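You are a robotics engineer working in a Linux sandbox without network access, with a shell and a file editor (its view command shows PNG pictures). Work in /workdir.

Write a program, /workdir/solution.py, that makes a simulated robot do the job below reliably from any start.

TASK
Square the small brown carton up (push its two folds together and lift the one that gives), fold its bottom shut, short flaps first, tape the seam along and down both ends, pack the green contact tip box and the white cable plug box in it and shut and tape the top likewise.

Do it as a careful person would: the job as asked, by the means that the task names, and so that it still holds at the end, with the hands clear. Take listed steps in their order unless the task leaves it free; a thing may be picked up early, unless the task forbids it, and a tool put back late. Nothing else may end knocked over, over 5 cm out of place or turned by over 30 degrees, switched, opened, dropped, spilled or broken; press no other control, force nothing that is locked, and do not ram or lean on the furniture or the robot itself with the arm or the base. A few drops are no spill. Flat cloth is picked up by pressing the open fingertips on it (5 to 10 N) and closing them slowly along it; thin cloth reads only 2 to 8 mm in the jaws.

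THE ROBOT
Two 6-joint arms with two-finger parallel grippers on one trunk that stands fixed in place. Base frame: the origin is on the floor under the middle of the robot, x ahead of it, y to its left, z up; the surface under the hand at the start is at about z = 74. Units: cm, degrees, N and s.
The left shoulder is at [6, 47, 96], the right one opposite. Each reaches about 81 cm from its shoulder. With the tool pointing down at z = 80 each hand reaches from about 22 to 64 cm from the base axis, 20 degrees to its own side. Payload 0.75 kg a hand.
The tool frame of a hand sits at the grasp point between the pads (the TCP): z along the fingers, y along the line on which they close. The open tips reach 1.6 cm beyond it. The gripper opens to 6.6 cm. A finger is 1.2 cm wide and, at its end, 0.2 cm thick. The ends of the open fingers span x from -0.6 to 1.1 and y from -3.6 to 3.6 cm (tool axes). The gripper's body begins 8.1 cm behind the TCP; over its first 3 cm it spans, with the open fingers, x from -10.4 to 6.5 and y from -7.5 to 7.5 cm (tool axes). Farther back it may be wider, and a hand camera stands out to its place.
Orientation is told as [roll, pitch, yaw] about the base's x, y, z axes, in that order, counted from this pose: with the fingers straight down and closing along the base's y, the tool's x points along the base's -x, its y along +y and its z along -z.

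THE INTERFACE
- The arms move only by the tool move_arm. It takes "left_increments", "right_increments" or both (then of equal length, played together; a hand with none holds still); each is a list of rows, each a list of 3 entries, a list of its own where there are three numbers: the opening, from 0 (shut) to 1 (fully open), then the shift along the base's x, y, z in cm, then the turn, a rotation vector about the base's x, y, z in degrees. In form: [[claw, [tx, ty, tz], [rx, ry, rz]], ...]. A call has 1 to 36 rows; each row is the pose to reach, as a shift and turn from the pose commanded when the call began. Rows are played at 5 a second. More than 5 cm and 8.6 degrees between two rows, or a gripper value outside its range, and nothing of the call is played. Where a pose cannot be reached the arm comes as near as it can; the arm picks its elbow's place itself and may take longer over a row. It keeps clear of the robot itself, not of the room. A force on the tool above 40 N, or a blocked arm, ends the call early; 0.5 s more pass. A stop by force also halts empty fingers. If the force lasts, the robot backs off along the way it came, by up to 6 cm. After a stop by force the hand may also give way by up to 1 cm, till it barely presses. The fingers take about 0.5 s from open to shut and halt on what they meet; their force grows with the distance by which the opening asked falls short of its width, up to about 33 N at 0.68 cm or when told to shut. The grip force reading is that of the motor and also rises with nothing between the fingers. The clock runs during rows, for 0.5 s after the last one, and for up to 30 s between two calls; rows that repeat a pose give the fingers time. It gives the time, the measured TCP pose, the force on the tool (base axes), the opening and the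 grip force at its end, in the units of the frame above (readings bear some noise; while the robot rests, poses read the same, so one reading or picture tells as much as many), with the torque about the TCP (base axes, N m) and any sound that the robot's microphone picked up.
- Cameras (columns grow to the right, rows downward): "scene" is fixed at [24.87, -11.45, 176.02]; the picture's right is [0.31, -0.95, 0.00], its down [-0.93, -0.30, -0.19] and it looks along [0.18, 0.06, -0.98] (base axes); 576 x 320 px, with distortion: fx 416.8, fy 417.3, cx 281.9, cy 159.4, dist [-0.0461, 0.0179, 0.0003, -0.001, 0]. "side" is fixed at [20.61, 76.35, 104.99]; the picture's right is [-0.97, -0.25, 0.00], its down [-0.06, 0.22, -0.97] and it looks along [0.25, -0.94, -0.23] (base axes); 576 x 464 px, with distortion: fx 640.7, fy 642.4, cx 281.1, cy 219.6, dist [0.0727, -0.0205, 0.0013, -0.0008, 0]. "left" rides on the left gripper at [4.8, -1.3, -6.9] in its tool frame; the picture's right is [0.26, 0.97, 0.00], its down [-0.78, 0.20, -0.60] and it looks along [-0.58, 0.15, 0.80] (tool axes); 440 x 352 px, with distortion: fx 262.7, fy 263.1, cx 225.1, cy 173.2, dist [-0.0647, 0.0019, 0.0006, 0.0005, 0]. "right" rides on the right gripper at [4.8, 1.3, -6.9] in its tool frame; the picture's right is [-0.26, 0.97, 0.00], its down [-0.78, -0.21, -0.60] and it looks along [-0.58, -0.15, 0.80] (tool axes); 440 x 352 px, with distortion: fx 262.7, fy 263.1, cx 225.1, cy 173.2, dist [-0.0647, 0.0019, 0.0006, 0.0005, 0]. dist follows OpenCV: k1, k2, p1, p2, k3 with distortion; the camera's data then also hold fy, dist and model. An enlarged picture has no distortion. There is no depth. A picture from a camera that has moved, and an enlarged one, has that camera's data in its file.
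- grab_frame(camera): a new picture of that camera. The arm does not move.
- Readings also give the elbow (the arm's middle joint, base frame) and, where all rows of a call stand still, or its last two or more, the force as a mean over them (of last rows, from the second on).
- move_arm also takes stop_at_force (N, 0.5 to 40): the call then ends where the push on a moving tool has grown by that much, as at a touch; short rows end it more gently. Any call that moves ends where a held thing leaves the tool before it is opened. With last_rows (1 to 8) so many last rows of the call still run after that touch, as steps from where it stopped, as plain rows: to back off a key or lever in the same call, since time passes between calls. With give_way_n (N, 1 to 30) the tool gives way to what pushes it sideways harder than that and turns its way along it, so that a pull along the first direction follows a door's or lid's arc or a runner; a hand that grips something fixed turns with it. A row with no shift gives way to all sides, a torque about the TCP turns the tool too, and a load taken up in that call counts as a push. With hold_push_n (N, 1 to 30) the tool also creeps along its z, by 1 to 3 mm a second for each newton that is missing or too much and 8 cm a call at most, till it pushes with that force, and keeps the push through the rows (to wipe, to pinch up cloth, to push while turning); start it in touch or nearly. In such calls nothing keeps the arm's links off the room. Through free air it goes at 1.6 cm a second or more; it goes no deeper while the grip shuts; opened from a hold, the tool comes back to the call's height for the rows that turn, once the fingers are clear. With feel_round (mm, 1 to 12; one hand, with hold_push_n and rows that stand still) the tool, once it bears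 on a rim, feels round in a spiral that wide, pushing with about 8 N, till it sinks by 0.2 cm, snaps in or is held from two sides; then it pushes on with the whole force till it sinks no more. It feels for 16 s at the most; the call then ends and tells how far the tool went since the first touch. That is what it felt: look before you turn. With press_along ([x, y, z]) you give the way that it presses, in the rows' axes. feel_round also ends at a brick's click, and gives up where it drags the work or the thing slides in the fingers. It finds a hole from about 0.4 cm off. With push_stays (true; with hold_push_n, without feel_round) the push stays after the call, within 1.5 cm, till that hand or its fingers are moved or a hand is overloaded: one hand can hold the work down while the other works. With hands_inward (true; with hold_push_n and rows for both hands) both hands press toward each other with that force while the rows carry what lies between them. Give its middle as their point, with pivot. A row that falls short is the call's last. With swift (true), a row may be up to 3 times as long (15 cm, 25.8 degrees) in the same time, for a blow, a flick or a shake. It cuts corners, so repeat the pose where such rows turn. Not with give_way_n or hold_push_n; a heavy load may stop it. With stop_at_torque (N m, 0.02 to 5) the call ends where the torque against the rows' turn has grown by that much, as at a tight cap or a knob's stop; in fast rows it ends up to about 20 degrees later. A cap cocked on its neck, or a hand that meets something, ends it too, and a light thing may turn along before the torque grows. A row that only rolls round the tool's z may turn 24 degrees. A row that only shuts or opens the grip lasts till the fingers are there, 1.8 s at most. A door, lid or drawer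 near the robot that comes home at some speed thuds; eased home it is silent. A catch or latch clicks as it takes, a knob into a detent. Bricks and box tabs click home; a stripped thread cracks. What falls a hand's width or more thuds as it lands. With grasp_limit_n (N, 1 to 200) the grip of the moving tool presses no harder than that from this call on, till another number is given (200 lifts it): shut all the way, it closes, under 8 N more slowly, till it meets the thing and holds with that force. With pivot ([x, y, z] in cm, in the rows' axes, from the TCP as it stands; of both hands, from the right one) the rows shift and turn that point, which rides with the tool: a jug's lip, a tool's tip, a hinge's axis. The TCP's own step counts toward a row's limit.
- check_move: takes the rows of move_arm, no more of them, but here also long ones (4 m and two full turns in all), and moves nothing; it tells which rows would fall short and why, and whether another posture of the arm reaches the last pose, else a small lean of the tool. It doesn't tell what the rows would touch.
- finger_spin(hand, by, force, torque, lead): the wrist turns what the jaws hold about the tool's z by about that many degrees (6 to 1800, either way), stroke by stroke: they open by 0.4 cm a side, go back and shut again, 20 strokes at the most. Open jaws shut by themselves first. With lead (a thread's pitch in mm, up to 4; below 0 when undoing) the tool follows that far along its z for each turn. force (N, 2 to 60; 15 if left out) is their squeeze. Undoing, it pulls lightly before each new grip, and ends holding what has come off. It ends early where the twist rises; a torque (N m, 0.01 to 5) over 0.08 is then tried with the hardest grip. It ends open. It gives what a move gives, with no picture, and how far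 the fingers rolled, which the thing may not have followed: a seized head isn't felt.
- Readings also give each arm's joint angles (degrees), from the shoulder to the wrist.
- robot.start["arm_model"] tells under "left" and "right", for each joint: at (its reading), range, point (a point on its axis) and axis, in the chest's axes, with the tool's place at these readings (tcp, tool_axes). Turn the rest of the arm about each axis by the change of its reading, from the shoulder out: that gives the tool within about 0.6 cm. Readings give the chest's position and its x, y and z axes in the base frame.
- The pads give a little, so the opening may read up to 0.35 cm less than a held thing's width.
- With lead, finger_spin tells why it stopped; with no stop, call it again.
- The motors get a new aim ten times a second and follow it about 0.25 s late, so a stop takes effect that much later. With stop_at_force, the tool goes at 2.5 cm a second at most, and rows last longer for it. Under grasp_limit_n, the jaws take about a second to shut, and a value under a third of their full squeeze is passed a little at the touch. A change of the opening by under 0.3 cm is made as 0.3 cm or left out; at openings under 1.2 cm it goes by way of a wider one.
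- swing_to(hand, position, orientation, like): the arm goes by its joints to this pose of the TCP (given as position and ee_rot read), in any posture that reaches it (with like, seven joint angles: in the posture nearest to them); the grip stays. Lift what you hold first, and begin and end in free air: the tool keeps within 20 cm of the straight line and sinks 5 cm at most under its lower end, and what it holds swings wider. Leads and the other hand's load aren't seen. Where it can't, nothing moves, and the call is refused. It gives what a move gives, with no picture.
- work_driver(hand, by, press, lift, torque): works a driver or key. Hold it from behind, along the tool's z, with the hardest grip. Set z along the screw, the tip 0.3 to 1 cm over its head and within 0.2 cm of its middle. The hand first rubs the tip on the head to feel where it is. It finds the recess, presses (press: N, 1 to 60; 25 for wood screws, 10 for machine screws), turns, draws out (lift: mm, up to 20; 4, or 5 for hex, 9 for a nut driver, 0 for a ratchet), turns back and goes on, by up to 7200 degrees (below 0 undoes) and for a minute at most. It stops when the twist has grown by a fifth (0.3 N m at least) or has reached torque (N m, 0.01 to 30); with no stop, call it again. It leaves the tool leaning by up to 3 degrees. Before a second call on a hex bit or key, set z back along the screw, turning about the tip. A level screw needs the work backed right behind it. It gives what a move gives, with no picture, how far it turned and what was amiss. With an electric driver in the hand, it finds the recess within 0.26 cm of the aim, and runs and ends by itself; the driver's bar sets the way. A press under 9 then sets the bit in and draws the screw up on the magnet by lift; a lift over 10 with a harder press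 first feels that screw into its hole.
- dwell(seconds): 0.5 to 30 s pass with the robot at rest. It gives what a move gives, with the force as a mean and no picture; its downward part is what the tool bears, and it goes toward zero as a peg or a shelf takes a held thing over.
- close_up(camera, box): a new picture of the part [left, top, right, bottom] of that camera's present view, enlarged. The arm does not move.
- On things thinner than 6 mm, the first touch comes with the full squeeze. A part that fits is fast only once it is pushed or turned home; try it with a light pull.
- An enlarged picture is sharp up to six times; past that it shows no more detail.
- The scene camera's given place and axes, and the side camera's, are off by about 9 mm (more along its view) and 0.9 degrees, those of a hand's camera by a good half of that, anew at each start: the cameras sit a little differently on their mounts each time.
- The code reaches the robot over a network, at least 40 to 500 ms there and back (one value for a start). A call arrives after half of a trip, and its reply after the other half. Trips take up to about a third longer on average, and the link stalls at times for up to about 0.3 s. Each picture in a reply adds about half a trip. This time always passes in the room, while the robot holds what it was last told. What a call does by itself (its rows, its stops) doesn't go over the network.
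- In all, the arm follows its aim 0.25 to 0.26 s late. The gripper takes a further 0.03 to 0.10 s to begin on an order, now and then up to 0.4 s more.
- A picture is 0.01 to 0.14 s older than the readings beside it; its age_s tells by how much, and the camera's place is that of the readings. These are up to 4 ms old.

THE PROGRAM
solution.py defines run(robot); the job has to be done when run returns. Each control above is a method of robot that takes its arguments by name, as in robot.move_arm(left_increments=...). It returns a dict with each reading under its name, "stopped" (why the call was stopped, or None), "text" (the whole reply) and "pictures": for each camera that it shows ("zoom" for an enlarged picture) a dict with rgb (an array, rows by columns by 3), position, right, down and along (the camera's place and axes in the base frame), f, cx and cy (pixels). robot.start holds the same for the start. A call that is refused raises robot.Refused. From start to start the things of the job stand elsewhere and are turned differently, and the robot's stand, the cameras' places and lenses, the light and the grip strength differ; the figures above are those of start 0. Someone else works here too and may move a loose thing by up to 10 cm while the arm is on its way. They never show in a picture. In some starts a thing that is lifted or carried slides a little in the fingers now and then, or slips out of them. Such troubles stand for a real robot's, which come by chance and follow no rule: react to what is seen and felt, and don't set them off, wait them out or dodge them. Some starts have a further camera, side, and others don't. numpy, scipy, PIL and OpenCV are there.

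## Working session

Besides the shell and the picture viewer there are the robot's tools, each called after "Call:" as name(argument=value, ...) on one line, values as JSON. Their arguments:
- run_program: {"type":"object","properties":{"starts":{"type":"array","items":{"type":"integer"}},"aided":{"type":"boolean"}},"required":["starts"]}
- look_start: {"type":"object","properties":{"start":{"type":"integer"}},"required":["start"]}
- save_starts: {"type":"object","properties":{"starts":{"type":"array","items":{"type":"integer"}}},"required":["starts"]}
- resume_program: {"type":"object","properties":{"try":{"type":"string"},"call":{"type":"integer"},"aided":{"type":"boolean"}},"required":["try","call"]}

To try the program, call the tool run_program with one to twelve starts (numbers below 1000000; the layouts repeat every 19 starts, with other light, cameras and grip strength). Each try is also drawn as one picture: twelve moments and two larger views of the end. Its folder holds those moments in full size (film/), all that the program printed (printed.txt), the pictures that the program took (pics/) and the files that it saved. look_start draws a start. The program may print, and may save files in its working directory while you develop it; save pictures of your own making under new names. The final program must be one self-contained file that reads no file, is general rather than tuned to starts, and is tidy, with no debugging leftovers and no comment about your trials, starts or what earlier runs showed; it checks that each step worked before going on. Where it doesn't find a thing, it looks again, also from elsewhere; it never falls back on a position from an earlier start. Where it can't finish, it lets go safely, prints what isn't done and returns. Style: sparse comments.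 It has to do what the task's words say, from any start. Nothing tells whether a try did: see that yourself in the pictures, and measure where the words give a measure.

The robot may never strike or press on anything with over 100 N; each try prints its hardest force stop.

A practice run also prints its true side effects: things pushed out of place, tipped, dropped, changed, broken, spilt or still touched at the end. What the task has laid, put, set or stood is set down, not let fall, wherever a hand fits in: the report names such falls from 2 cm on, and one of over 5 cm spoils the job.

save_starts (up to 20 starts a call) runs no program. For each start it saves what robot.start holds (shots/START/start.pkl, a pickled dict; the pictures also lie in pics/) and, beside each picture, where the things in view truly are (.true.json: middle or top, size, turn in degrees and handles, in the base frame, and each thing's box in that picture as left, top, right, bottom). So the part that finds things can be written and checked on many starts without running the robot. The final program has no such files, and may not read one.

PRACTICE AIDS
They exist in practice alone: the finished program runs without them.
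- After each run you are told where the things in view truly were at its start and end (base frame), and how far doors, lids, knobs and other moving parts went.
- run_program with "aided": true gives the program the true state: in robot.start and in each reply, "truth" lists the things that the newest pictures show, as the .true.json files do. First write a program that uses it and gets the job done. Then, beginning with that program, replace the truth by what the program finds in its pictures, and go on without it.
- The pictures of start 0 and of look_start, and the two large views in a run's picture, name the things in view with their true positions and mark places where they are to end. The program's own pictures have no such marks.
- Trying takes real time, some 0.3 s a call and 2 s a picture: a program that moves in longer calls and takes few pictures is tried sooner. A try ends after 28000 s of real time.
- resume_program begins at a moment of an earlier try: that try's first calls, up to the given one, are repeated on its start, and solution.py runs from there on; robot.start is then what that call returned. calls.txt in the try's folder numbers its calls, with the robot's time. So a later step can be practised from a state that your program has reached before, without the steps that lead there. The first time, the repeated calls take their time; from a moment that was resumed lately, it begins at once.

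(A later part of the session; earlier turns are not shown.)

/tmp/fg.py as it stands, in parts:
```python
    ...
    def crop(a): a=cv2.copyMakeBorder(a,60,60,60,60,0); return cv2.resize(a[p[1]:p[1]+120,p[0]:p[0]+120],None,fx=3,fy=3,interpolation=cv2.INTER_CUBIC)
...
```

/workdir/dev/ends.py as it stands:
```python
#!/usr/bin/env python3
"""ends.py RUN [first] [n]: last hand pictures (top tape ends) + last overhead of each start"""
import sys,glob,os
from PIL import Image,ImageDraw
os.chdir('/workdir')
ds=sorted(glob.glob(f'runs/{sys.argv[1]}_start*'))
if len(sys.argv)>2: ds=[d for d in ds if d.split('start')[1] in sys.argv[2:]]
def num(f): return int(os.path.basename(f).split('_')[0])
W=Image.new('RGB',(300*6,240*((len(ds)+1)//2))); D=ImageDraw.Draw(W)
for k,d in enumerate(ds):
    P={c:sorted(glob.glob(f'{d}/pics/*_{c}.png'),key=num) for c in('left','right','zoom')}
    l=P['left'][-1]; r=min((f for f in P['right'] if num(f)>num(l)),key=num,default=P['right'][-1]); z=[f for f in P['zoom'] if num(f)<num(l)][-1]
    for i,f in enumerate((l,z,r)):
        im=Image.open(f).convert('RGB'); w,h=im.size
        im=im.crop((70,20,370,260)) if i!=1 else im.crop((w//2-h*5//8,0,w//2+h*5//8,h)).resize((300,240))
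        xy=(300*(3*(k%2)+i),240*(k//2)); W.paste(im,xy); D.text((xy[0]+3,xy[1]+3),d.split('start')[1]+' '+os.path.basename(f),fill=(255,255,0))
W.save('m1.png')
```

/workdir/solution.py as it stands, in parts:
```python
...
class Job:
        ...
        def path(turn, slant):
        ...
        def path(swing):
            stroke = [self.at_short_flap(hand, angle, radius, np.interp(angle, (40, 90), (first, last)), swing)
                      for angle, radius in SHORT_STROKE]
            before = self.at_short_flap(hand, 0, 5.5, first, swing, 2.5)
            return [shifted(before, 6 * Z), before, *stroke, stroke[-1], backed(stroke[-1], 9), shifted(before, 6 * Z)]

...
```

Call:
run_program(starts=[463468,149576,121519,398003,474342,990520,755772,169059,385858,497514,297733,893697], aided=false)

```text
start 463468: the program ran to its end; ended at 1147 s after 563 calls; force stops 0; side effects: none; picture: runs/121_start463468/film.png
truly, at the start (base frame, cm): small brown carton middle [48.3, -8.8, 74.2], turned -72.0 degrees; green contact tip box middle [46.7, 13.8, 75.7], turned 57.0 degrees; small brown carton inside top [44.1, -10.1, 82.8], turned -72.0 degrees; white cable plug box middle [58.4, 14.1, 76.2], turned 93.0 degrees; small brown carton left bottom flap middle [38.7, -8.1, 74.9], turned to 0.0 degrees (shut 90.0, open 0.0); small brown carton front bottom flap middle [39.4, -11.6, 74.2], turned to 0.0 degrees (shut 90.0, open 0.0); small brown carton left wall middle [47.3, -5.4, 74.9], turned to 2.0 degrees (shut 90.0, open 0.0); small brown carton back bottom flap middle [44.6, -27.8, 75.2], turned to 0.0 degrees (shut 90.0, open 0.0); small brown carton right bottom flap middle [46.0, -31.0, 74.5], turned to -0.0 degrees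 (shut 90.0, open 0.0); small brown carton left top flap middle [55.8, -2.7, 74.9], turned to 0.0 degrees (shut 90.0, open 0.0); small brown carton back wall middle [53.5, -25.0, 75.2], turned to 178.0 degrees (shut 90.0, open 0.0); small brown carton front top flap middle [57.3, -5.9, 74.2], turned to 0.0 degrees (shut 90.0, open 0.0); small brown carton right wall middle [54.6, -28.3, 74.5], turned to 2.0 degrees (shut 90.0, open 0.0); small brown carton back top flap middle [62.4, -22.1, 75.2], turned to 0.0 degrees (shut 90.0, open 0.0); small brown carton right top flap middle [63.1, -25.6, 74.5], turned to -0.0 degrees (shut 90.0, open 0.0)
truly, at the end (base frame, cm): small brown carton middle [40.9, -19.1, 79.2], turned 131.0 degrees; green contact tip box middle [50.4, -10.6, 76.5], turned 134.0 degrees; small brown carton inside top [47.4, -13.3, 74.8], turned 131.0 degrees; white cable plug box middle [44.8, -16.1, 77.0], turned 132.0 degrees
truly, parts that move: small brown carton left bottom flap turns from 90 (shut) to 0 (open) degrees: 0 at the start, 0 to 118.8 on the way, 89.7 at the end; small brown carton front bottom flap turns from 90 (shut) to 0 (open) degrees: 0 at the start, -0.3 to 90.3 on the way, 90 at the end; small brown carton left wall turns from 90 (shut) to 0 (open) degrees: 2 at the start, 2 to 135 on the way, 88.8 at the end; small brown carton back bottom flap turns from 90 (shut) to 0 (open) degrees: 0 at the start, -2.6 to 90.3 on the way, 90 at the end; small brown carton right bottom flap turns from 90 (shut) to 0 (open) degrees: -0 at the start, -0 to 114.9 on the way, 89.7 at the end; small brown carton left top flap turns from 90 (shut) to 0 (open) degrees: 0 at the start, 0 to 114.8 on the way, 90 at the end; small brown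 carton back wall turns from 90 (shut) to 0 (open) degrees: 178 at the start, 45 to 178 on the way, 91.2 at the end; small brown carton front top flap turns from 90 (shut) to 0 (open) degrees: 0 at the start, -1.4 to 90.3 on the way, 90.2 at the end
The carton is packed, shut and taped.

start 149576: the program ran to its end; ended at 1146 s after 577 calls; force stops 0; side effects: none; picture: runs/121_start149576/film.png
truly, at the start (base frame, cm): green contact tip box middle [37.9, 17.2, 75.7], turned 162.0 degrees; small brown carton inside top [44.4, -16.9, 82.8], turned -89.0 degrees; white cable plug box middle [54.4, 11.9, 76.2], turned 53.0 degrees; small brown carton front bottom flap middle [39.5, -16.9, 74.2], turned to 0.0 degrees (shut 90.0, open 0.0); small brown carton back bottom flap middle [39.8, -33.9, 75.2], turned to 0.0 degrees (shut 90.0, open 0.0); small brown carton left bottom flap middle [39.8, -13.4, 74.9], turned to 0.0 degrees (shut 90.0, open 0.0); small brown carton back wall middle [49.2, -33.7, 75.2], turned to 178.0 degrees (shut 90.0, open 0.0); small brown carton left wall middle [48.8, -13.3, 74.9], turned to 2.0 degrees (shut 90.0, open 0.0); small brown carton right bottom flap middle [40.3, -37.4, 74.5], turned to -0.0 degrees (shut 90.0, open 0.0); small brown carton right wall middle [49.3, -37.3, 74.5], turned to 2.0 degrees (shut 90.0, open 0.0); small brown carton front top flap middle [58.3, -16.6, 74.2], turned to 0.0 degrees (shut 90.0, open 0.0); small brown carton left top flap middle [57.8, -13.1, 74.9], turned to 0.0 degrees (shut 90.0, open 0.0); small brown carton back top flap middle [58.6, -33.6, 75.2], turned to 0.0 degrees (shut 90.0, open 0.0); small brown carton right top flap middle [58.3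, -37.1, 74.5], turned to -0.0 degrees (shut 90.0, open 0.0); folded orange t-shirt middle [51.0, 46.6, 76.9], turned -89.0 degrees; folded orange t-shirt middle [51.6, 45.8, 74.9], turned -91.0 degrees
truly, at the end (base frame, cm): small brown carton middle [33.1, -21.3, 79.2], turned 133.0 degrees; green contact tip box middle [42.4, -12.6, 76.5], turned 133.0 degrees; small brown carton inside top [39.4, -15.5, 74.8], turned 133.0 degrees; white cable plug box middle [37.2, -18.4, 77.0], turned -48.0 degrees; red tape gun middle [47.0, -58.4, 76.9], turned 8.0 degrees; folded orange t-shirt middle [51.0, 46.6, 76.9], turned -89.0 degrees
truly, parts that move: small brown carton front bottom flap turns from 90 (shut) to 0 (open) degrees: 0 at the start, -0.3 to 90.3 on the way, 90 at the end; small brown carton back bottom flap turns from 90 (shut) to 0 (open) degrees: 0 at the start, -2.6 to 90.3 on the way, 90 at the end; small brown carton left bottom flap turns from 90 (shut) to 0 (open) degrees: 0 at the start, 0 to 118.7 on the way, 89.7 at the end; small brown carton back wall turns from 90 (shut) to 0 (open) degrees: 178 at the start, 45 to 178 on the way, 90.5 at the end; small brown carton left wall turns from 90 (shut) to 0 (open) degrees: 2 at the start, 2 to 135 on the way, 89.5 at the end; small brown carton right bottom flap turns from 90 (shut) to 0 (open) degrees: -0 at the start, -0 to 115 on the way, 89.7 at the end; small brown carton right wall turns from 90 (shut) to 0 (open) degrees: 2 at the start, 2 to 135 on the way, 89.5 at the end; small brown carton front top flap turns from 90 (shut) to 0 (open) degrees: 0 at the start, -2.2 to 90.3 on the way, 90 at the end
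The carton is packed, shut and taped.

start 121519: the program ran to its end; ended at 1222 s after 581 calls; force stops 0; side effects: none; picture: runs/121_start121519/film.png
truly, at the start (base frame, cm): green contact tip box middle [44.0, 16.5, 75.7], turned -127.0 degrees; small brown carton inside top [45.2, -19.3, 82.8], turned -81.0 degrees; white cable plug box middle [58.8, 11.3, 76.2], turned 82.0 degrees; small brown carton back bottom flap middle [43.0, -36.8, 75.2], turned to 0.0 degrees (shut 90.0, open 0.0); small brown carton front bottom flap middle [40.3, -20.1, 74.2], turned to 0.0 degrees (shut 90.0, open 0.0); small brown carton back wall middle [52.3, -35.3, 75.2], turned to 178.0 degrees (shut 90.0, open 0.0); small brown carton left bottom flap middle [40.1, -16.5, 74.9], turned to 0.0 degrees (shut 90.0, open 0.0); small brown carton right bottom flap middle [44.0, -40.2, 74.5], turned to -0.0 degrees (shut 90.0, open 0.0); small brown carton left wall middle [49.0, -15.1, 74.9], turned to 2.0 degrees (shut 90.0, open 0.0); small brown carton right wall middle [52.8, -38.8, 74.5], turned to 2.0 degrees (shut 90.0, open 0.0); small brown carton back top flap middle [61.5, -33.8, 75.2], turned to 0.0 degrees (shut 90.0, open 0.0); small brown carton front top flap middle [58.8, -17.1, 74.2], turned to 0.0 degrees (shut 90.0, open 0.0); small brown carton left top flap middle [57.9, -13.7, 74.9], turned to 0.0 degrees (shut 90.0, open 0.0); small brown carton right top flap middle [61.7, -37.4, 74.5], turned to -0.0 degrees (shut 90.0, open 0.0); folded orange t-shirt middle [56.0, 41.6, 76.9], turned -89.0 degrees; folded orange t-shirt middle [56.6, 40.8, 74.9], turned -91.0 degrees
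truly, at the end (base frame, cm): small brown carton middle [36.0, -20.7, 79.2], turned 131.0 degrees; green contact tip box middle [45.3, -12.7, 76.5], turned 137.0 degrees; small brown carton inside top [42.5, -15.0, 74.8], turned 131.0 degrees; white cable plug box middle [39.5, -17.8, 77.0], turned 131.0 degrees; red tape gun middle [51.4, -62.0, 76.9], turned 19.0 degrees
truly, parts that move: small brown carton back bottom flap turns from 90 (shut) to 0 (open) degrees: 0 at the start, -2.6 to 90.3 on the way, 90 at the end; small brown carton front bottom flap turns from 90 (shut) to 0 (open) degrees: 0 at the start, -0.2 to 90.3 on the way, 90 at the end; small brown carton back wall turns from 90 (shut) to 0 (open) degrees: 178 at the start, 45 to 178 on the way, 91.4 at the end; small brown carton left bottom flap turns from 90 (shut) to 0 (open) degrees: 0 at the start, 0 to 118.8 on the way, 89.7 at the end; small brown carton right bottom flap turns from 90 (shut) to 0 (open) degrees: -0 at the start, -0 to 118.7 on the way, 89.7 at the end; small brown carton left wall turns from 90 (shut) to 0 (open) degrees: 2 at the start, 2 to 135 on the way, 88.6 at the end; small brown carton right wall turns from 90 (shut) to 0 (open) degrees: 2 at the start, 2 to 135 on the way, 88.6 at the end; small brown carton back top flap turns from 90 (shut) to 0 (open) degrees: 0 at the start, -1.2 to 90.3 on the way, 90.3 at the end
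The carton is packed, shut and taped.

start 398003: the program ran to its end; ended at 2024 s after 782 calls; force stops 0; side effects: none; picture: runs/121_start398003/film.png
truly, at the start (base frame, cm): green contact tip box middle [36.6, 8.1, 75.7], turned 41.0 degrees; small brown carton inside top [45.3, -14.4, 82.8], turned -103.0 degrees; white cable plug box middle [55.5, 4.6, 76.2], turned -23.0 degrees; small brown carton back bottom flap middle [36.7, -29.9, 75.2], turned to 0.0 degrees (shut 90.0, open 0.0); small brown carton back wall middle [45.8, -32.0, 75.2], turned to 178.0 degrees (shut 90.0, open 0.0); small brown carton front bottom flap middle [40.5, -13.3, 74.2], turned to 0.0 degrees (shut 90.0, open 0.0); small brown carton right bottom flap middle [36.3, -33.4, 74.5], turned to -0.0 degrees (shut 90.0, open 0.0); small brown carton left bottom flap middle [41.6, -10.0, 74.9], turned to 0.0 degrees (shut 90.0, open 0.0); small brown carton right wall middle [45.0, -35.4, 74.5], turned to 2.0 degrees (shut 90.0, open 0.0); small brown carton left wall middle [50.4, -12.0, 74.9], turned to 2.0 degrees (shut 90.0, open 0.0); small brown carton back top flap middle [55.0, -34.1, 75.2], turned to 0.0 degrees (shut 90.0, open 0.0); small brown carton right top flap middle [53.8, -37.4, 74.5], turned to -0.0 degrees (shut 90.0, open 0.0); small brown carton front top flap middle [58.8, -17.5, 74.2], turned to 0.0 degrees (shut 90.0, open 0.0); small brown carton left top flap middle [59.2, -14.0, 74.9], turned to 0.0 degrees (shut 90.0, open 0.0); folded orange t-shirt middle [51.0, 41.6, 76.9], turned -89.0 degrees; folded orange t-shirt middle [51.6, 40.8, 74.9], turned -91.0 degrees
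truly, at the end (base frame, cm): small brown carton middle [34.3, -23.0, 79.2], turned 134.0 degrees; green contact tip box middle [43.8, -13.8, 76.5], turned -46.0 degrees; small brown carton inside top [40.6, -17.0, 74.8], turned 134.0 degrees; white cable plug box middle [38.3, -19.5, 77.0], turned -46.0 degrees; red tape gun middle [49.5, -59.2, 76.9], turned -15.0 degrees; folded orange t-shirt middle [51.0, 41.6, 76.9], turned -89.0 degrees
truly, parts that move: small brown carton back bottom flap turns from 90 (shut) to 0 (open) degrees: 0 at the start, -2.6 to 90.3 on the way, 90 at the end; small brown carton back wall turns from 90 (shut) to 0 (open) degrees: 178 at the start, 45 to 178 on the way, 91.2 at the end; small brown carton front bottom flap turns from 90 (shut) to 0 (open) degrees: 0 at the start, -0.1 to 90.3 on the way, 90 at the end; small brown carton right bottom flap turns from 90 (shut) to 0 (open) degrees: -0 at the start, -0 to 113.7 on the way, 89.7 at the end; small brown carton left bottom flap turns from 90 (shut) to 0 (open) degrees: 0 at the start, 0 to 118.8 on the way, 89.7 at the end; small brown carton right wall turns from 90 (shut) to 0 (open) degrees: 2 at the start, 2 to 135 on the way, 88.8 at the end; small brown carton left wall turns from 90 (shut) to 0 (open) degrees: 2 at the start, 2 to 135 on the way, 88.8 at the end; small brown carton back top flap turns from 90 (shut) to 0 (open) degrees: 0 at the start, -1.4 to 90.3 on the way, 90.3 at the end
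Trying again: the roller has left the seam.
Trying again: the roller has left the seam.
Trying again: no tape is heard to come off the roll.
The carton is packed, shut and taped.

start 474342: the program ran to its end; ended at 1201 s after 588 calls; force stops 0; side effects: none; picture: runs/121_start474342/film.png
truly, at the start (base frame, cm): small brown carton middle [42.6, -12.7, 74.2], turned -75.0 degrees; green contact tip box middle [42.8, 25.3, 75.7], turned 3.0 degrees; small brown carton inside top [38.3, -13.9, 82.8], turned -75.0 degrees; white cable plug box middle [55.4, 13.8, 76.2], turned 111.0 degrees; small brown carton left bottom flap middle [33.0, -11.7, 74.9], turned to 0.0 degrees (shut 90.0, open 0.0); small brown carton front bottom flap middle [33.5, -15.1, 74.2], turned to 0.0 degrees (shut 90.0, open 0.0); small brown carton left wall middle [41.7, -9.3, 74.9], turned to 2.0 degrees (shut 90.0, open 0.0); small brown carton back bottom flap middle [37.9, -31.6, 75.2], turned to 0.0 degrees (shut 90.0, open 0.0); small brown carton back wall middle [47.0, -29.2, 75.2], turned to 178.0 degrees (shut 90.0, open 0.0); small brown carton right bottom flap middle [39.2, -34.9, 74.5], turned to -0.0 degrees (shut 90.0, open 0.0); small brown carton left top flap middle [50.4, -7.0, 74.9], turned to 0.0 degrees (shut 90.0, open 0.0); small brown carton right wall middle [47.9, -32.6, 74.5], turned to 2.0 degrees (shut 90.0, open 0.0); small brown carton front top flap middle [51.7, -10.3, 74.2], turned to 0.0 degrees (shut 90.0, open 0.0); small brown carton back top flap middle [56.0, -26.7, 75.2], turned to 0.0 degrees (shut 90.0, open 0.0)
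truly, at the end (base frame, cm): small brown carton middle [33.4, -21.3, 79.2], turned 132.0 degrees; green contact tip box middle [42.2, -12.6, 76.5], turned -44.0 degrees; small brown carton inside top [39.8, -15.4, 74.8], turned 132.0 degrees; white cable plug box middle [37.2, -18.3, 77.0], turned 132.0 degrees; folded orange t-shirt middle [51.0, 51.6, 76.9], turned -89.0 degrees; folded orange t-shirt middle [51.6, 50.8, 74.9], turned -91.0 degrees
truly, parts that move: small brown carton left bottom flap turns from 90 (shut) to 0 (open) degrees: 0 at the start, 0 to 119.1 on the way, 89.7 at the end; small brown carton front bottom flap turns from 90 (shut) to 0 (open) degrees: 0 at the start, -0.9 to 90.3 on the way, 90 at the end; small brown carton left wall turns from 90 (shut) to 0 (open) degrees: 2 at the start, 2 to 135 on the way, 89.2 at the end; small brown carton back bottom flap turns from 90 (shut) to 0 (open) degrees: 0 at the start, -2.5 to 90.3 on the way, 90 at the end; small brown carton back wall turns from 90 (shut) to 0 (open) degrees: 178 at the start, 45 to 178 on the way, 90.8 at the end; small brown carton right bottom flap turns from 90 (shut) to 0 (open) degrees: -0 at the start, -0.1 to 114.7 on the way, 89.7 at the end; small brown carton left top flap turns from 90 (shut) to 0 (open) degrees: 0 at the start, 0 to 119.1 on the way, 90 at the end; small brown carton right wall turns from 90 (shut) to 0 (open) degrees: 2 at the start, 2 to 135 on the way, 89.2 at the end
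The carton is packed, shut and taped.

start 990520: the program ran to its end; ended at 1182 s after 568 calls; force stops 0; side effects: none; picture: runs/121_start990520/film.png
truly, at the start (base frame, cm): green contact tip box middle [36.1, 9.2, 75.7], turned 115.0 degrees; small brown carton inside top [35.6, -22.7, 82.8], turned -73.0 degrees; white cable plug box middle [51.3, 10.4, 76.2], turned -111.0 degrees; small brown carton back wall middle [44.7, -37.7, 75.2], turned to 178.0 degrees (shut 90.0, open 0.0); small brown carton back bottom flap middle [35.7, -40.4, 75.2], turned to 0.0 degrees (shut 90.0, open 0.0); small brown carton right wall middle [45.7, -41.1, 74.5], turned to 2.0 degrees (shut 90.0, open 0.0); small brown carton right bottom flap middle [37.1, -43.6, 74.5], turned to -0.0 degrees (shut 90.0, open 0.0); small brown carton back top flap middle [53.7, -35.0, 75.2], turned to 0.0 degrees (shut 90.0, open 0.0); small brown carton front bottom flap middle [30.8, -24.1, 74.2], turned to 0.0 degrees (shut 90.0, open 0.0); folded orange t-shirt middle [51.0, 36.6, 76.9], turned -89.0 degrees; small brown carton left wall middle [38.8, -18.0, 74.9], turned to 2.0 degrees (shut 90.0, open 0.0); small brown carton left bottom flap middle [30.2, -20.6, 74.9], turned to 0.0 degrees (shut 90.0, open 0.0); small brown carton right top flap middle [54.3, -38.5, 74.5], turned to -0.0 degrees (shut 90.0, open 0.0); folded orange t-shirt middle [51.6, 35.8, 74.9], turned -91.0 degrees; small brown carton front top flap middle [48.8, -18.7, 74.2], turned to 0.0 degrees (shut 90.0, open 0.0); small brown carton left top flap middle [47.4, -15.5, 74.9], turned to 0.0 degrees (shut 90.0, open 0.0)
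truly, at the end (base frame, cm): small brown carton middle [32.6, -21.8, 79.2], turned 131.0 degrees; green contact tip box middle [42.3, -13.8, 76.5], turned 133.0 degrees; small brown carton inside top [39.1, -16.1, 74.8], turned 131.0 degrees; white cable plug box middle [36.6, -19.0, 77.0], turned -47.0 degrees; red tape gun middle [44.8, -67.8, 76.9], turned -21.0 degrees
truly, parts that move: small brown carton back wall turns from 90 (shut) to 0 (open) degrees: 178 at the start, 45 to 178 on the way, 90.7 at the end; small brown carton back bottom flap turns from 90 (shut) to 0 (open) degrees: 0 at the start, -4.5 to 90.3 on the way, 90 at the end; small brown carton right wall turns from 90 (shut) to 0 (open) degrees: 2 at the start, 2 to 135 on the way, 89.3 at the end; small brown carton right bottom flap turns from 90 (shut) to 0 (open) degrees: -0 at the start, -0.1 to 117.5 on the way, 89.7 at the end; small brown carton back top flap turns from 90 (shut) to 0 (open) degrees: 0 at the start, -1 to 90.3 on the way, 90.3 at the end; small brown carton front bottom flap turns from 90 (shut) to 0 (open) degrees: 0 at the start, 0 to 90.3 on the way, 90 at the end; small brown carton left wall turns from 90 (shut) to 0 (open) degrees: 2 at the start, 2 to 135 on the way, 89.3 at the end; small brown carton left bottom flap turns from 90 (shut) to 0 (open) degrees: 0 at the start, 0 to 118.7 on the way, 89.7 at the end
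The carton is packed, shut and taped.

start 755772: the program ran to its end; ended at 1143 s after 553 calls; force stops 0; side effects: none; picture: runs/121_start755772/film.png
truly, at the start (base frame, cm): small brown carton middle [47.8, -13.4, 74.2], turned -79.0 degrees; green contact tip box middle [40.5, 10.5, 75.7], turned 66.0 degrees; small brown carton inside top [43.4, -14.3, 82.8], turned -79.0 degrees; white cable plug box middle [58.4, 18.2, 76.2], turned 133.0 degrees; small brown carton back bottom flap middle [41.9, -31.9, 75.2], turned to 0.0 degrees (shut 90.0, open 0.0); small brown carton front bottom flap middle [38.6, -15.3, 74.2], turned to 0.0 degrees (shut 90.0, open 0.0); small brown carton left bottom flap middle [38.2, -11.7, 74.9], turned to 0.0 degrees (shut 90.0, open 0.0); small brown carton back wall middle [51.1, -30.0, 75.2], turned to 178.0 degrees (shut 90.0, open 0.0); small brown carton left wall middle [47.1, -9.9, 74.9], turned to 2.0 degrees (shut 90.0, open 0.0); small brown carton back top flap middle [60.3, -28.2, 75.2], turned to 0.0 degrees (shut 90.0, open 0.0); small brown carton front top flap middle [57.0, -11.5, 74.2], turned to 0.0 degrees (shut 90.0, open 0.0); small brown carton left top flap middle [55.9, -8.2, 74.9], turned to 0.0 degrees (shut 90.0, open 0.0); folded orange t-shirt middle [56.0, 46.6, 76.9], turned -89.0 degrees; folded orange t-shirt middle [56.6, 45.8, 74.9], turned -91.0 degrees; carton leaflet middle [80.4, -25.8, 87.3], turned -99.0 degrees
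truly, at the end (base frame, cm): small brown carton middle [36.7, -20.2, 79.2], turned 132.0 degrees; green contact tip box middle [45.6, -11.6, 76.5], turned 131.0 degrees; small brown carton inside top [43.2, -14.4, 74.8], turned 132.0 degrees; white cable plug box middle [40.5, -17.2, 77.0], turned 132.0 degrees
truly, parts that move: small brown carton back bottom flap turns from 90 (shut) to 0 (open) degrees: 0 at the start, -4.3 to 90.3 on the way, 90 at the end; small brown carton front bottom flap turns from 90 (shut) to 0 (open) degrees: 0 at the start, 0 to 90.3 on the way, 90 at the end; small brown carton left bottom flap turns from 90 (shut) to 0 (open) degrees: 0 at the start, 0 to 118 on the way, 89.7 at the end; small brown carton back wall turns from 90 (shut) to 0 (open) degrees: 178 at the start, 45 to 178 on the way, 91.1 at the end; small brown carton left wall turns from 90 (shut) to 0 (open) degrees: 2 at the start, 2 to 135 on the way, 88.9 at the end; small brown carton back top flap turns from 90 (shut) to 0 (open) degrees: 0 at the start, -1.5 to 90.3 on the way, 90.3 at the end; small brown carton front top flap turns from 90 (shut) to 0 (open) degrees: 0 at the start, -2.1 to 90.3 on the way, 90.2 at the end; small brown carton left top flap turns from 90 (shut) to 0 (open) degrees: 0 at the start, 0 to 119.2 on the way, 90 at the end
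The carton is packed, shut and taped.

start 169059: the program ran to its end; ended at 1130 s after 568 calls; force stops 0; side effects: none; picture: runs/121_start169059/film.png
truly, at the start (base frame, cm): green contact tip box middle [30.8, 4.5, 75.7], turned -165.0 degrees; small brown carton inside top [29.3, -23.0, 82.8], turned -85.0 degrees; white cable plug box middle [47.7, 4.1, 76.2], turned -125.0 degrees; folded orange t-shirt middle [46.0, 36.6, 76.9], turned -89.0 degrees; folded orange t-shirt middle [46.6, 35.8, 74.9], turned -91.0 degrees; small brown carton back wall middle [35.2, -39.5, 75.2], turned to 178.0 degrees (shut 90.0, open 0.0); small brown carton back bottom flap middle [25.8, -40.3, 75.2], turned to 0.0 degrees (shut 90.0, open 0.0); small brown carton right wall middle [35.4, -43.1, 74.5], turned to 2.0 degrees (shut 90.0, open 0.0); small brown carton back top flap middle [44.5, -38.8, 75.2], turned to 0.0 degrees (shut 90.0, open 0.0); small brown carton right bottom flap middle [26.5, -43.8, 74.5], turned to -0.0 degrees (shut 90.0, open 0.0); small brown carton right top flap middle [44.4, -42.3, 74.5], turned to -0.0 degrees (shut 90.0, open 0.0); small brown carton left wall middle [33.5, -19.1, 74.9], turned to 2.0 degrees (shut 90.0, open 0.0); small brown carton front bottom flap middle [24.4, -23.4, 74.2], turned to 0.0 degrees (shut 90.0, open 0.0); small brown carton front top flap middle [43.1, -21.8, 74.2], turned to 0.0 degrees (shut 90.0, open 0.0); small brown carton left bottom flap middle [24.5, -19.8, 74.9], turned to 0.0 degrees (shut 90.0, open 0.0); small brown carton left top flap middle [42.4, -18.4, 74.9], turned to 0.0 degrees (shut 90.0, open 0.0)
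truly, at the end (base frame, cm): small brown carton middle [32.9, -21.3, 79.2], turned 131.0 degrees; green contact tip box middle [42.2, -12.4, 76.5], turned 134.0 degrees; small brown carton inside top [39.5, -15.6, 74.8], turned 131.0 degrees; white cable plug box middle [36.8, -18.1, 77.0], turned -49.0 degrees; red tape gun middle [41.1, -66.8, 76.9], turned -6.0 degrees; folded orange t-shirt middle [46.0, 36.6, 76.9], turned -89.0 degrees
truly, parts that move: small brown carton back wall turns from 90 (shut) to 0 (open) degrees: 178 at the start, 45 to 178 on the way, 90.7 at the end; small brown carton back bottom flap turns from 90 (shut) to 0 (open) degrees: 0 at the start, -2.6 to 90.3 on the way, 90 at the end; small brown carton right wall turns from 90 (shut) to 0 (open) degrees: 2 at the start, 2 to 135 on the way, 89.3 at the end; small brown carton back top flap turns from 90 (shut) to 0 (open) degrees: 0 at the start, -2.7 to 90.3 on the way, 90.3 at the end; small brown carton right bottom flap turns from 90 (shut) to 0 (open) degrees: -0 at the start, -0 to 115.3 on the way, 89.7 at the end; small brown carton right top flap turns from 90 (shut) to 0 (open) degrees: -0 at the start, -0 to 118.5 on the way, 90 at the end; small brown carton left wall turns from 90 (shut) to 0 (open) degrees: 2 at the start, 2 to 135 on the way, 89.3 at the end; small brown carton front bottom flap turns from 90 (shut) to 0 (open) degrees: 0 at the start, -0.5 to 90.3 on the way, 90 at the end
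The carton is packed, shut and taped.

start 385858: the program ran to its end; ended at 1176 s after 582 calls; force stops 0; side effects: none; picture: runs/121_start385858/film.png
truly, at the start (base frame, cm): small brown carton middle [52.7, -16.5, 74.2], turned -105.0 degrees; green contact tip box middle [38.6, 15.8, 75.7], turned 153.0 degrees; small brown carton inside top [48.4, -15.3, 82.8], turned -105.0 degrees; white cable plug box middle [54.5, 16.6, 76.2], turned -166.0 degrees; small brown carton back bottom flap middle [39.2, -30.5, 75.2], turned to 0.0 degrees (shut 90.0, open 0.0); small brown carton front bottom flap middle [43.7, -14.1, 74.2], turned to 0.0 degrees (shut 90.0, open 0.0); small brown carton left bottom flap middle [45.0, -10.8, 74.9], turned to 0.0 degrees (shut 90.0, open 0.0); small brown carton right bottom flap middle [38.7, -34.0, 74.5], turned to -0.0 degrees (shut 90.0, open 0.0); small brown carton back wall middle [48.3, -32.9, 75.2], turned to 178.0 degrees (shut 90.0, open 0.0); small brown carton left wall middle [53.6, -13.1, 74.9], turned to 2.0 degrees (shut 90.0, open 0.0); small brown carton back top flap middle [57.4, -35.4, 75.2], turned to 0.0 degrees (shut 90.0, open 0.0); small brown carton front top flap middle [61.8, -19.0, 74.2], turned to 0.0 degrees (shut 90.0, open 0.0); small brown carton left top flap middle [62.3, -15.5, 74.9], turned to 0.0 degrees (shut 90.0, open 0.0); folded orange t-shirt middle [51.0, 41.6, 76.9], turned -89.0 degrees; folded orange t-shirt middle [51.6, 40.8, 74.9], turned -91.0 degrees
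truly, at the end (base frame, cm): small brown carton middle [32.2, -22.1, 79.2], turned 132.0 degrees; green contact tip box middle [42.3, -13.9, 76.5], turned 132.0 degrees; small brown carton inside top [38.7, -16.3, 74.8], turned 132.0 degrees; white cable plug box middle [36.3, -19.1, 77.0], turned 130.0 degrees
truly, parts that move: small brown carton back bottom flap turns from 90 (shut) to 0 (open) degrees: 0 at the start, -2.5 to 90.3 on the way, 90 at the end; small brown carton front bottom flap turns from 90 (shut) to 0 (open) degrees: 0 at the start, 0 to 90.3 on the way, 90 at the end; small brown carton left bottom flap turns from 90 (shut) to 0 (open) degrees: 0 at the start, 0 to 117.2 on the way, 89.7 at the end; small brown carton right bottom flap turns from 90 (shut) to 0 (open) degrees: -0 at the start, -0 to 114.9 on the way, 89.7 at the end; small brown carton back wall turns from 90 (shut) to 0 (open) degrees: 178 at the start, 45 to 178 on the way, 91.1 at the end; small brown carton left wall turns from 90 (shut) to 0 (open) degrees: 2 at the start, 2 to 135 on the way, 88.9 at the end; small brown carton back top flap turns from 90 (shut) to 0 (open) degrees: 0 at the start, -1.6 to 90.3 on the way, 90.3 at the end; small brown carton front top flap turns from 90 (shut) to 0 (open) degrees: 0 at the start, -1.5 to 90.3 on the way, 90.2 at the end
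The carton is packed, shut and taped.

start 497514: the program ran to its end; ended at 1145 s after 541 calls; force stops 0; side effects: none; picture: runs/121_start497514/film.png
truly, at the start (base frame, cm): green contact tip box middle [39.2, 6.0, 75.7], turned 23.0 degrees; small brown carton inside top [41.1, -22.0, 82.8], turned -98.0 degrees; white cable plug box middle [55.3, 14.1, 76.2], turned -105.0 degrees; small brown carton back wall middle [43.2, -39.5, 75.2], turned to 178.0 degrees (shut 90.0, open 0.0); small brown carton back bottom flap middle [33.9, -38.2, 75.2], turned to 0.0 degrees (shut 90.0, open 0.0); small brown carton left wall middle [46.0, -19.2, 74.9], turned to 2.0 degrees (shut 90.0, open 0.0); small brown carton front bottom flap middle [36.3, -21.4, 74.2], turned to 0.0 degrees (shut 90.0, open 0.0); small brown carton left bottom flap middle [37.1, -17.9, 74.9], turned to 0.0 degrees (shut 90.0, open 0.0); small brown carton right wall middle [42.7, -43.0, 74.5], turned to 2.0 degrees (shut 90.0, open 0.0); small brown carton back top flap middle [52.5, -40.8, 75.2], turned to 0.0 degrees (shut 90.0, open 0.0); small brown carton right bottom flap middle [33.8, -41.7, 74.5], turned to -0.0 degrees (shut 90.0, open 0.0); small brown carton front top flap middle [54.9, -24.0, 74.2], turned to 0.0 degrees (shut 90.0, open 0.0); small brown carton left top flap middle [55.0, -20.4, 74.9], turned to 0.0 degrees (shut 90.0, open 0.0); small brown carton right top flap middle [51.6, -44.2, 74.5], turned to -0.0 degrees (shut 90.0, open 0.0); folded orange t-shirt middle [51.0, 41.6, 76.9], turned -89.0 degrees; folded orange t-shirt middle [51.6, 40.8, 74.9], turned -91.0 degrees
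truly, at the end (base frame, cm): small brown carton middle [32.5, -21.7, 79.2], turned 132.0 degrees; green contact tip box middle [42.4, -13.4, 76.5], turned -48.0 degrees; small brown carton inside top [39.0, -16.0, 74.8], turned 132.0 degrees; white cable plug box middle [36.5, -18.4, 77.0], turned -48.0 degrees; folded orange t-shirt middle [51.0, 41.6, 76.9], turned -89.0 degrees
truly, parts that move: small brown carton back wall turns from 90 (shut) to 0 (open) degrees: 178 at the start, 45 to 178 on the way, 90.9 at the end; small brown carton back bottom flap turns from 90 (shut) to 0 (open) degrees: 0 at the start, -2.5 to 90.3 on the way, 90 at the end; small brown carton left wall turns from 90 (shut) to 0 (open) degrees: 2 at the start, 2 to 135 on the way, 89.1 at the end; small brown carton front bottom flap turns from 90 (shut) to 0 (open) degrees: 0 at the start, -1.1 to 90.3 on the way, 90 at the end; small brown carton left bottom flap turns from 90 (shut) to 0 (open) degrees: 0 at the start, 0 to 121 on the way, 89.7 at the end; small brown carton right wall turns from 90 (shut) to 0 (open) degrees: 2 at the start, 2 to 135 on the way, 89.1 at the end; small brown carton back top flap turns from 90 (shut) to 0 (open) degrees: 0 at the start, -1.5 to 90.3 on the way, 90.3 at the end; small brown carton right bottom flap turns from 90 (shut) to 0 (open) degrees: -0 at the start, -0 to 115.4 on the way, 89.7 at the end
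The carton is packed, shut and taped.

start 297733: the program ran to its end; ended at 1115 s after 567 calls; force stops 0; side effects: none; picture: runs/121_start297733/film.png
truly, at the start (base frame, cm): green contact tip box middle [48.6, 15.7, 75.7], turned 107.0 degrees; small brown carton inside top [49.5, -16.7, 82.8], turned -91.0 degrees; white cable plug box middle [63.1, 6.2, 76.2], turned -92.0 degrees; small brown carton left bottom flap middle [45.0, -13.1, 74.9], turned to 0.0 degrees (shut 90.0, open 0.0); small brown carton front bottom flap middle [44.5, -16.6, 74.2], turned to 0.0 degrees (shut 90.0, open 0.0); small brown carton back bottom flap middle [44.2, -33.6, 75.2], turned to 0.0 degrees (shut 90.0, open 0.0); small brown carton left wall middle [54.0, -13.3, 74.9], turned to 2.0 degrees (shut 90.0, open 0.0); small brown carton right bottom flap middle [44.5, -37.2, 74.5], turned to -0.0 degrees (shut 90.0, open 0.0); small brown carton back wall middle [53.6, -33.8, 75.2], turned to 178.0 degrees (shut 90.0, open 0.0); folded orange t-shirt middle [61.0, 41.6, 76.9], turned -89.0 degrees
truly, at the end (base frame, cm): small brown carton middle [41.0, -19.0, 79.2], turned 131.0 degrees; green contact tip box middle [50.7, -10.9, 76.5], turned 130.0 degrees; small brown carton inside top [47.6, -13.3, 74.8], turned 131.0 degrees; white cable plug box middle [44.6, -15.5, 77.0], turned -49.0 degrees
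truly, parts that move: small brown carton left bottom flap turns from 90 (shut) to 0 (open) degrees: 0 at the start, 0 to 119.1 on the way, 89.7 at the end; small brown carton front bottom flap turns from 90 (shut) to 0 (open) degrees: 0 at the start, -0.3 to 90.3 on the way, 90 at the end; small brown carton back bottom flap turns from 90 (shut) to 0 (open) degrees: 0 at the start, -2.7 to 90.3 on the way, 90 at the end; small brown carton left wall turns from 90 (shut) to 0 (open) degrees: 2 at the start, 2 to 135 on the way, 89.5 at the end; small brown carton right bottom flap turns from 90 (shut) to 0 (open) degrees: -0 at the start, -0 to 118.9 on the way, 89.7 at the end; small brown carton back wall turns from 90 (shut) to 0 (open) degrees: 178 at the start, 45 to 178 on the way, 90.5 at the end; small brown carton left top flap turns from 90 (shut) to 0 (open) degrees: 0 at the start, 0 to 118.8 on the way, 90 at the end; small brown carton front top flap turns from 90 (shut) to 0 (open) degrees: 0 at the start, -1.5 to 90.3 on the way, 90.2 at the end
The carton is packed, shut and taped.

start 893697: the program ran to its end; ended at 1473 s after 709 calls; force stops 0; side effects: none; picture: runs/121_start893697/film.png
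truly, at the start (base frame, cm): small brown carton middle [49.5, -30.1, 74.2], turned -82.0 degrees; green contact tip box middle [37.1, -3.1, 75.7], turned -113.0 degrees; small brown carton inside top [45.1, -30.7, 82.8], turned -82.0 degrees; white cable plug box middle [55.0, 2.4, 76.2], turned -81.0 degrees; small brown carton back bottom flap middle [42.6, -48.2, 75.2], turned to 0.0 degrees (shut 90.0, open 0.0); small brown carton front bottom flap middle [40.2, -31.4, 74.2], turned to 0.0 degrees (shut 90.0, open 0.0); small brown carton right bottom flap middle [43.5, -51.6, 74.5], turned to -0.0 degrees (shut 90.0, open 0.0); small brown carton left bottom flap middle [40.1, -27.9, 74.9], turned to 0.0 degrees (shut 90.0, open 0.0); small brown carton back wall middle [51.9, -46.9, 75.2], turned to 178.0 degrees (shut 90.0, open 0.0); small brown carton left wall middle [49.0, -26.6, 74.9], turned to 2.0 degrees (shut 90.0, open 0.0); folded orange t-shirt middle [51.0, 31.6, 76.9], turned -89.0 degrees; folded orange t-shirt middle [51.6, 30.8, 74.9], turned -91.0 degrees; small brown carton back top flap middle [61.2, -45.6, 75.2], turned to 0.0 degrees (shut 90.0, open 0.0); small brown carton front top flap middle [58.8, -28.8, 74.2], turned to 0.0 degrees (shut 90.0, open 0.0); small brown carton left top flap middle [57.9, -25.3, 74.9], turned to 0.0 degrees (shut 90.0, open 0.0); red tape gun middle [48.5, -68.5, 76.9], turned -7.0 degrees
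truly, at the end (base frame, cm): small brown carton middle [32.7, -21.2, 79.2], turned 132.0 degrees; green contact tip box middle [41.9, -12.2, 76.5], turned -50.0 degrees; small brown carton inside top [39.1, -15.4, 74.8], turned 132.0 degrees; white cable plug box middle [36.7, -18.1, 77.0], turned -49.0 degrees
truly, parts that move: small brown carton back bottom flap turns from 90 (shut) to 0 (open) degrees: 0 at the start, -2.6 to 90.3 on the way, 90 at the end; small brown carton front bottom flap turns from 90 (shut) to 0 (open) degrees: 0 at the start, -0.3 to 90.3 on the way, 90 at the end; small brown carton right bottom flap turns from 90 (shut) to 0 (open) degrees: -0 at the start, -0.3 to 118.1 on the way, 89.7 at the end; small brown carton left bottom flap turns from 90 (shut) to 0 (open) degrees: 0 at the start, 0 to 118.3 on the way, 89.7 at the end; small brown carton back wall turns from 90 (shut) to 0 (open) degrees: 178 at the start, 45 to 178 on the way, 91.1 at the end; small brown carton left wall turns from 90 (shut) to 0 (open) degrees: 2 at the start, 2 to 135 on the way, 88.9 at the end; small brown carton back top flap turns from 90 (shut) to 0 (open) degrees: 0 at the start, -2.2 to 90.3 on the way, 90.3 at the end; small brown carton front top flap turns from 90 (shut) to 0 (open) degrees: 0 at the start, -1.4 to 90.3 on the way, 89 at the end
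Trying again: the arm was stopped: stopped in row 3 (left hand): the arm was blocked; the commanded pose is now the measured one.
Trying again: a thing slipped out of the fingers.
The carton is packed, shut and taped.
```

```bash
cd /workdir; cmp solution.py runs/121_start893697/solution.py && echo identical; dev/ends.py 121; python3 - <<'EOF'
from PIL import Image,ImageDraw
import glob,os
def num(f): return int(os.path.basename(f).split('_')[0])
W=Image.new('RGB',(220*8,176*6)); D=ImageDraw.Draw(W)
for k,d in enumerate(sorted(glob.glob('runs/121_start*'))):
    fs=sorted(glob.glob(d+'/pics/*.png'),key=num)
    kinds=[f.split('_')[-1][:-4] for f in fs]
    idx=[i for i in range(4,len(fs)-2) if kinds[i-4:i+1]==['zoom']*5 and kinds[i+1:i+3]==['left','right']]
    ends=[i for i in range(len(fs)-3) if kinds[i:i+4]==['zoom','zoom','left','right'] and num(fs[i+3])-num(fs[i+2])>=3 and (not idx or i<idx[-1]-4)]
    i=ends[-1]
    for j,f in enumerate((fs[i+2],fs[i+1],fs[i+3],fs[idx[-1]-1] if idx else fs[0])):
        im=Image.open(f).convert('RGB'); w,h=im.size
        im=(im.crop((70,20,370,260)) if j in(0,2) else im.crop((w//2-h*5//8,0,w//2+h*5//8,h))).resize((220,176))
        xy=(220*(4*(k%2)+j),176*(k//2)); W.paste(im,xy); D.text((xy[0]+3,xy[1]+3),d.split('start')[1]+' '+os.path.basename(f),fill=(255,255,0))
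W.save('m2.png')
EOF
```

```text
identical
```

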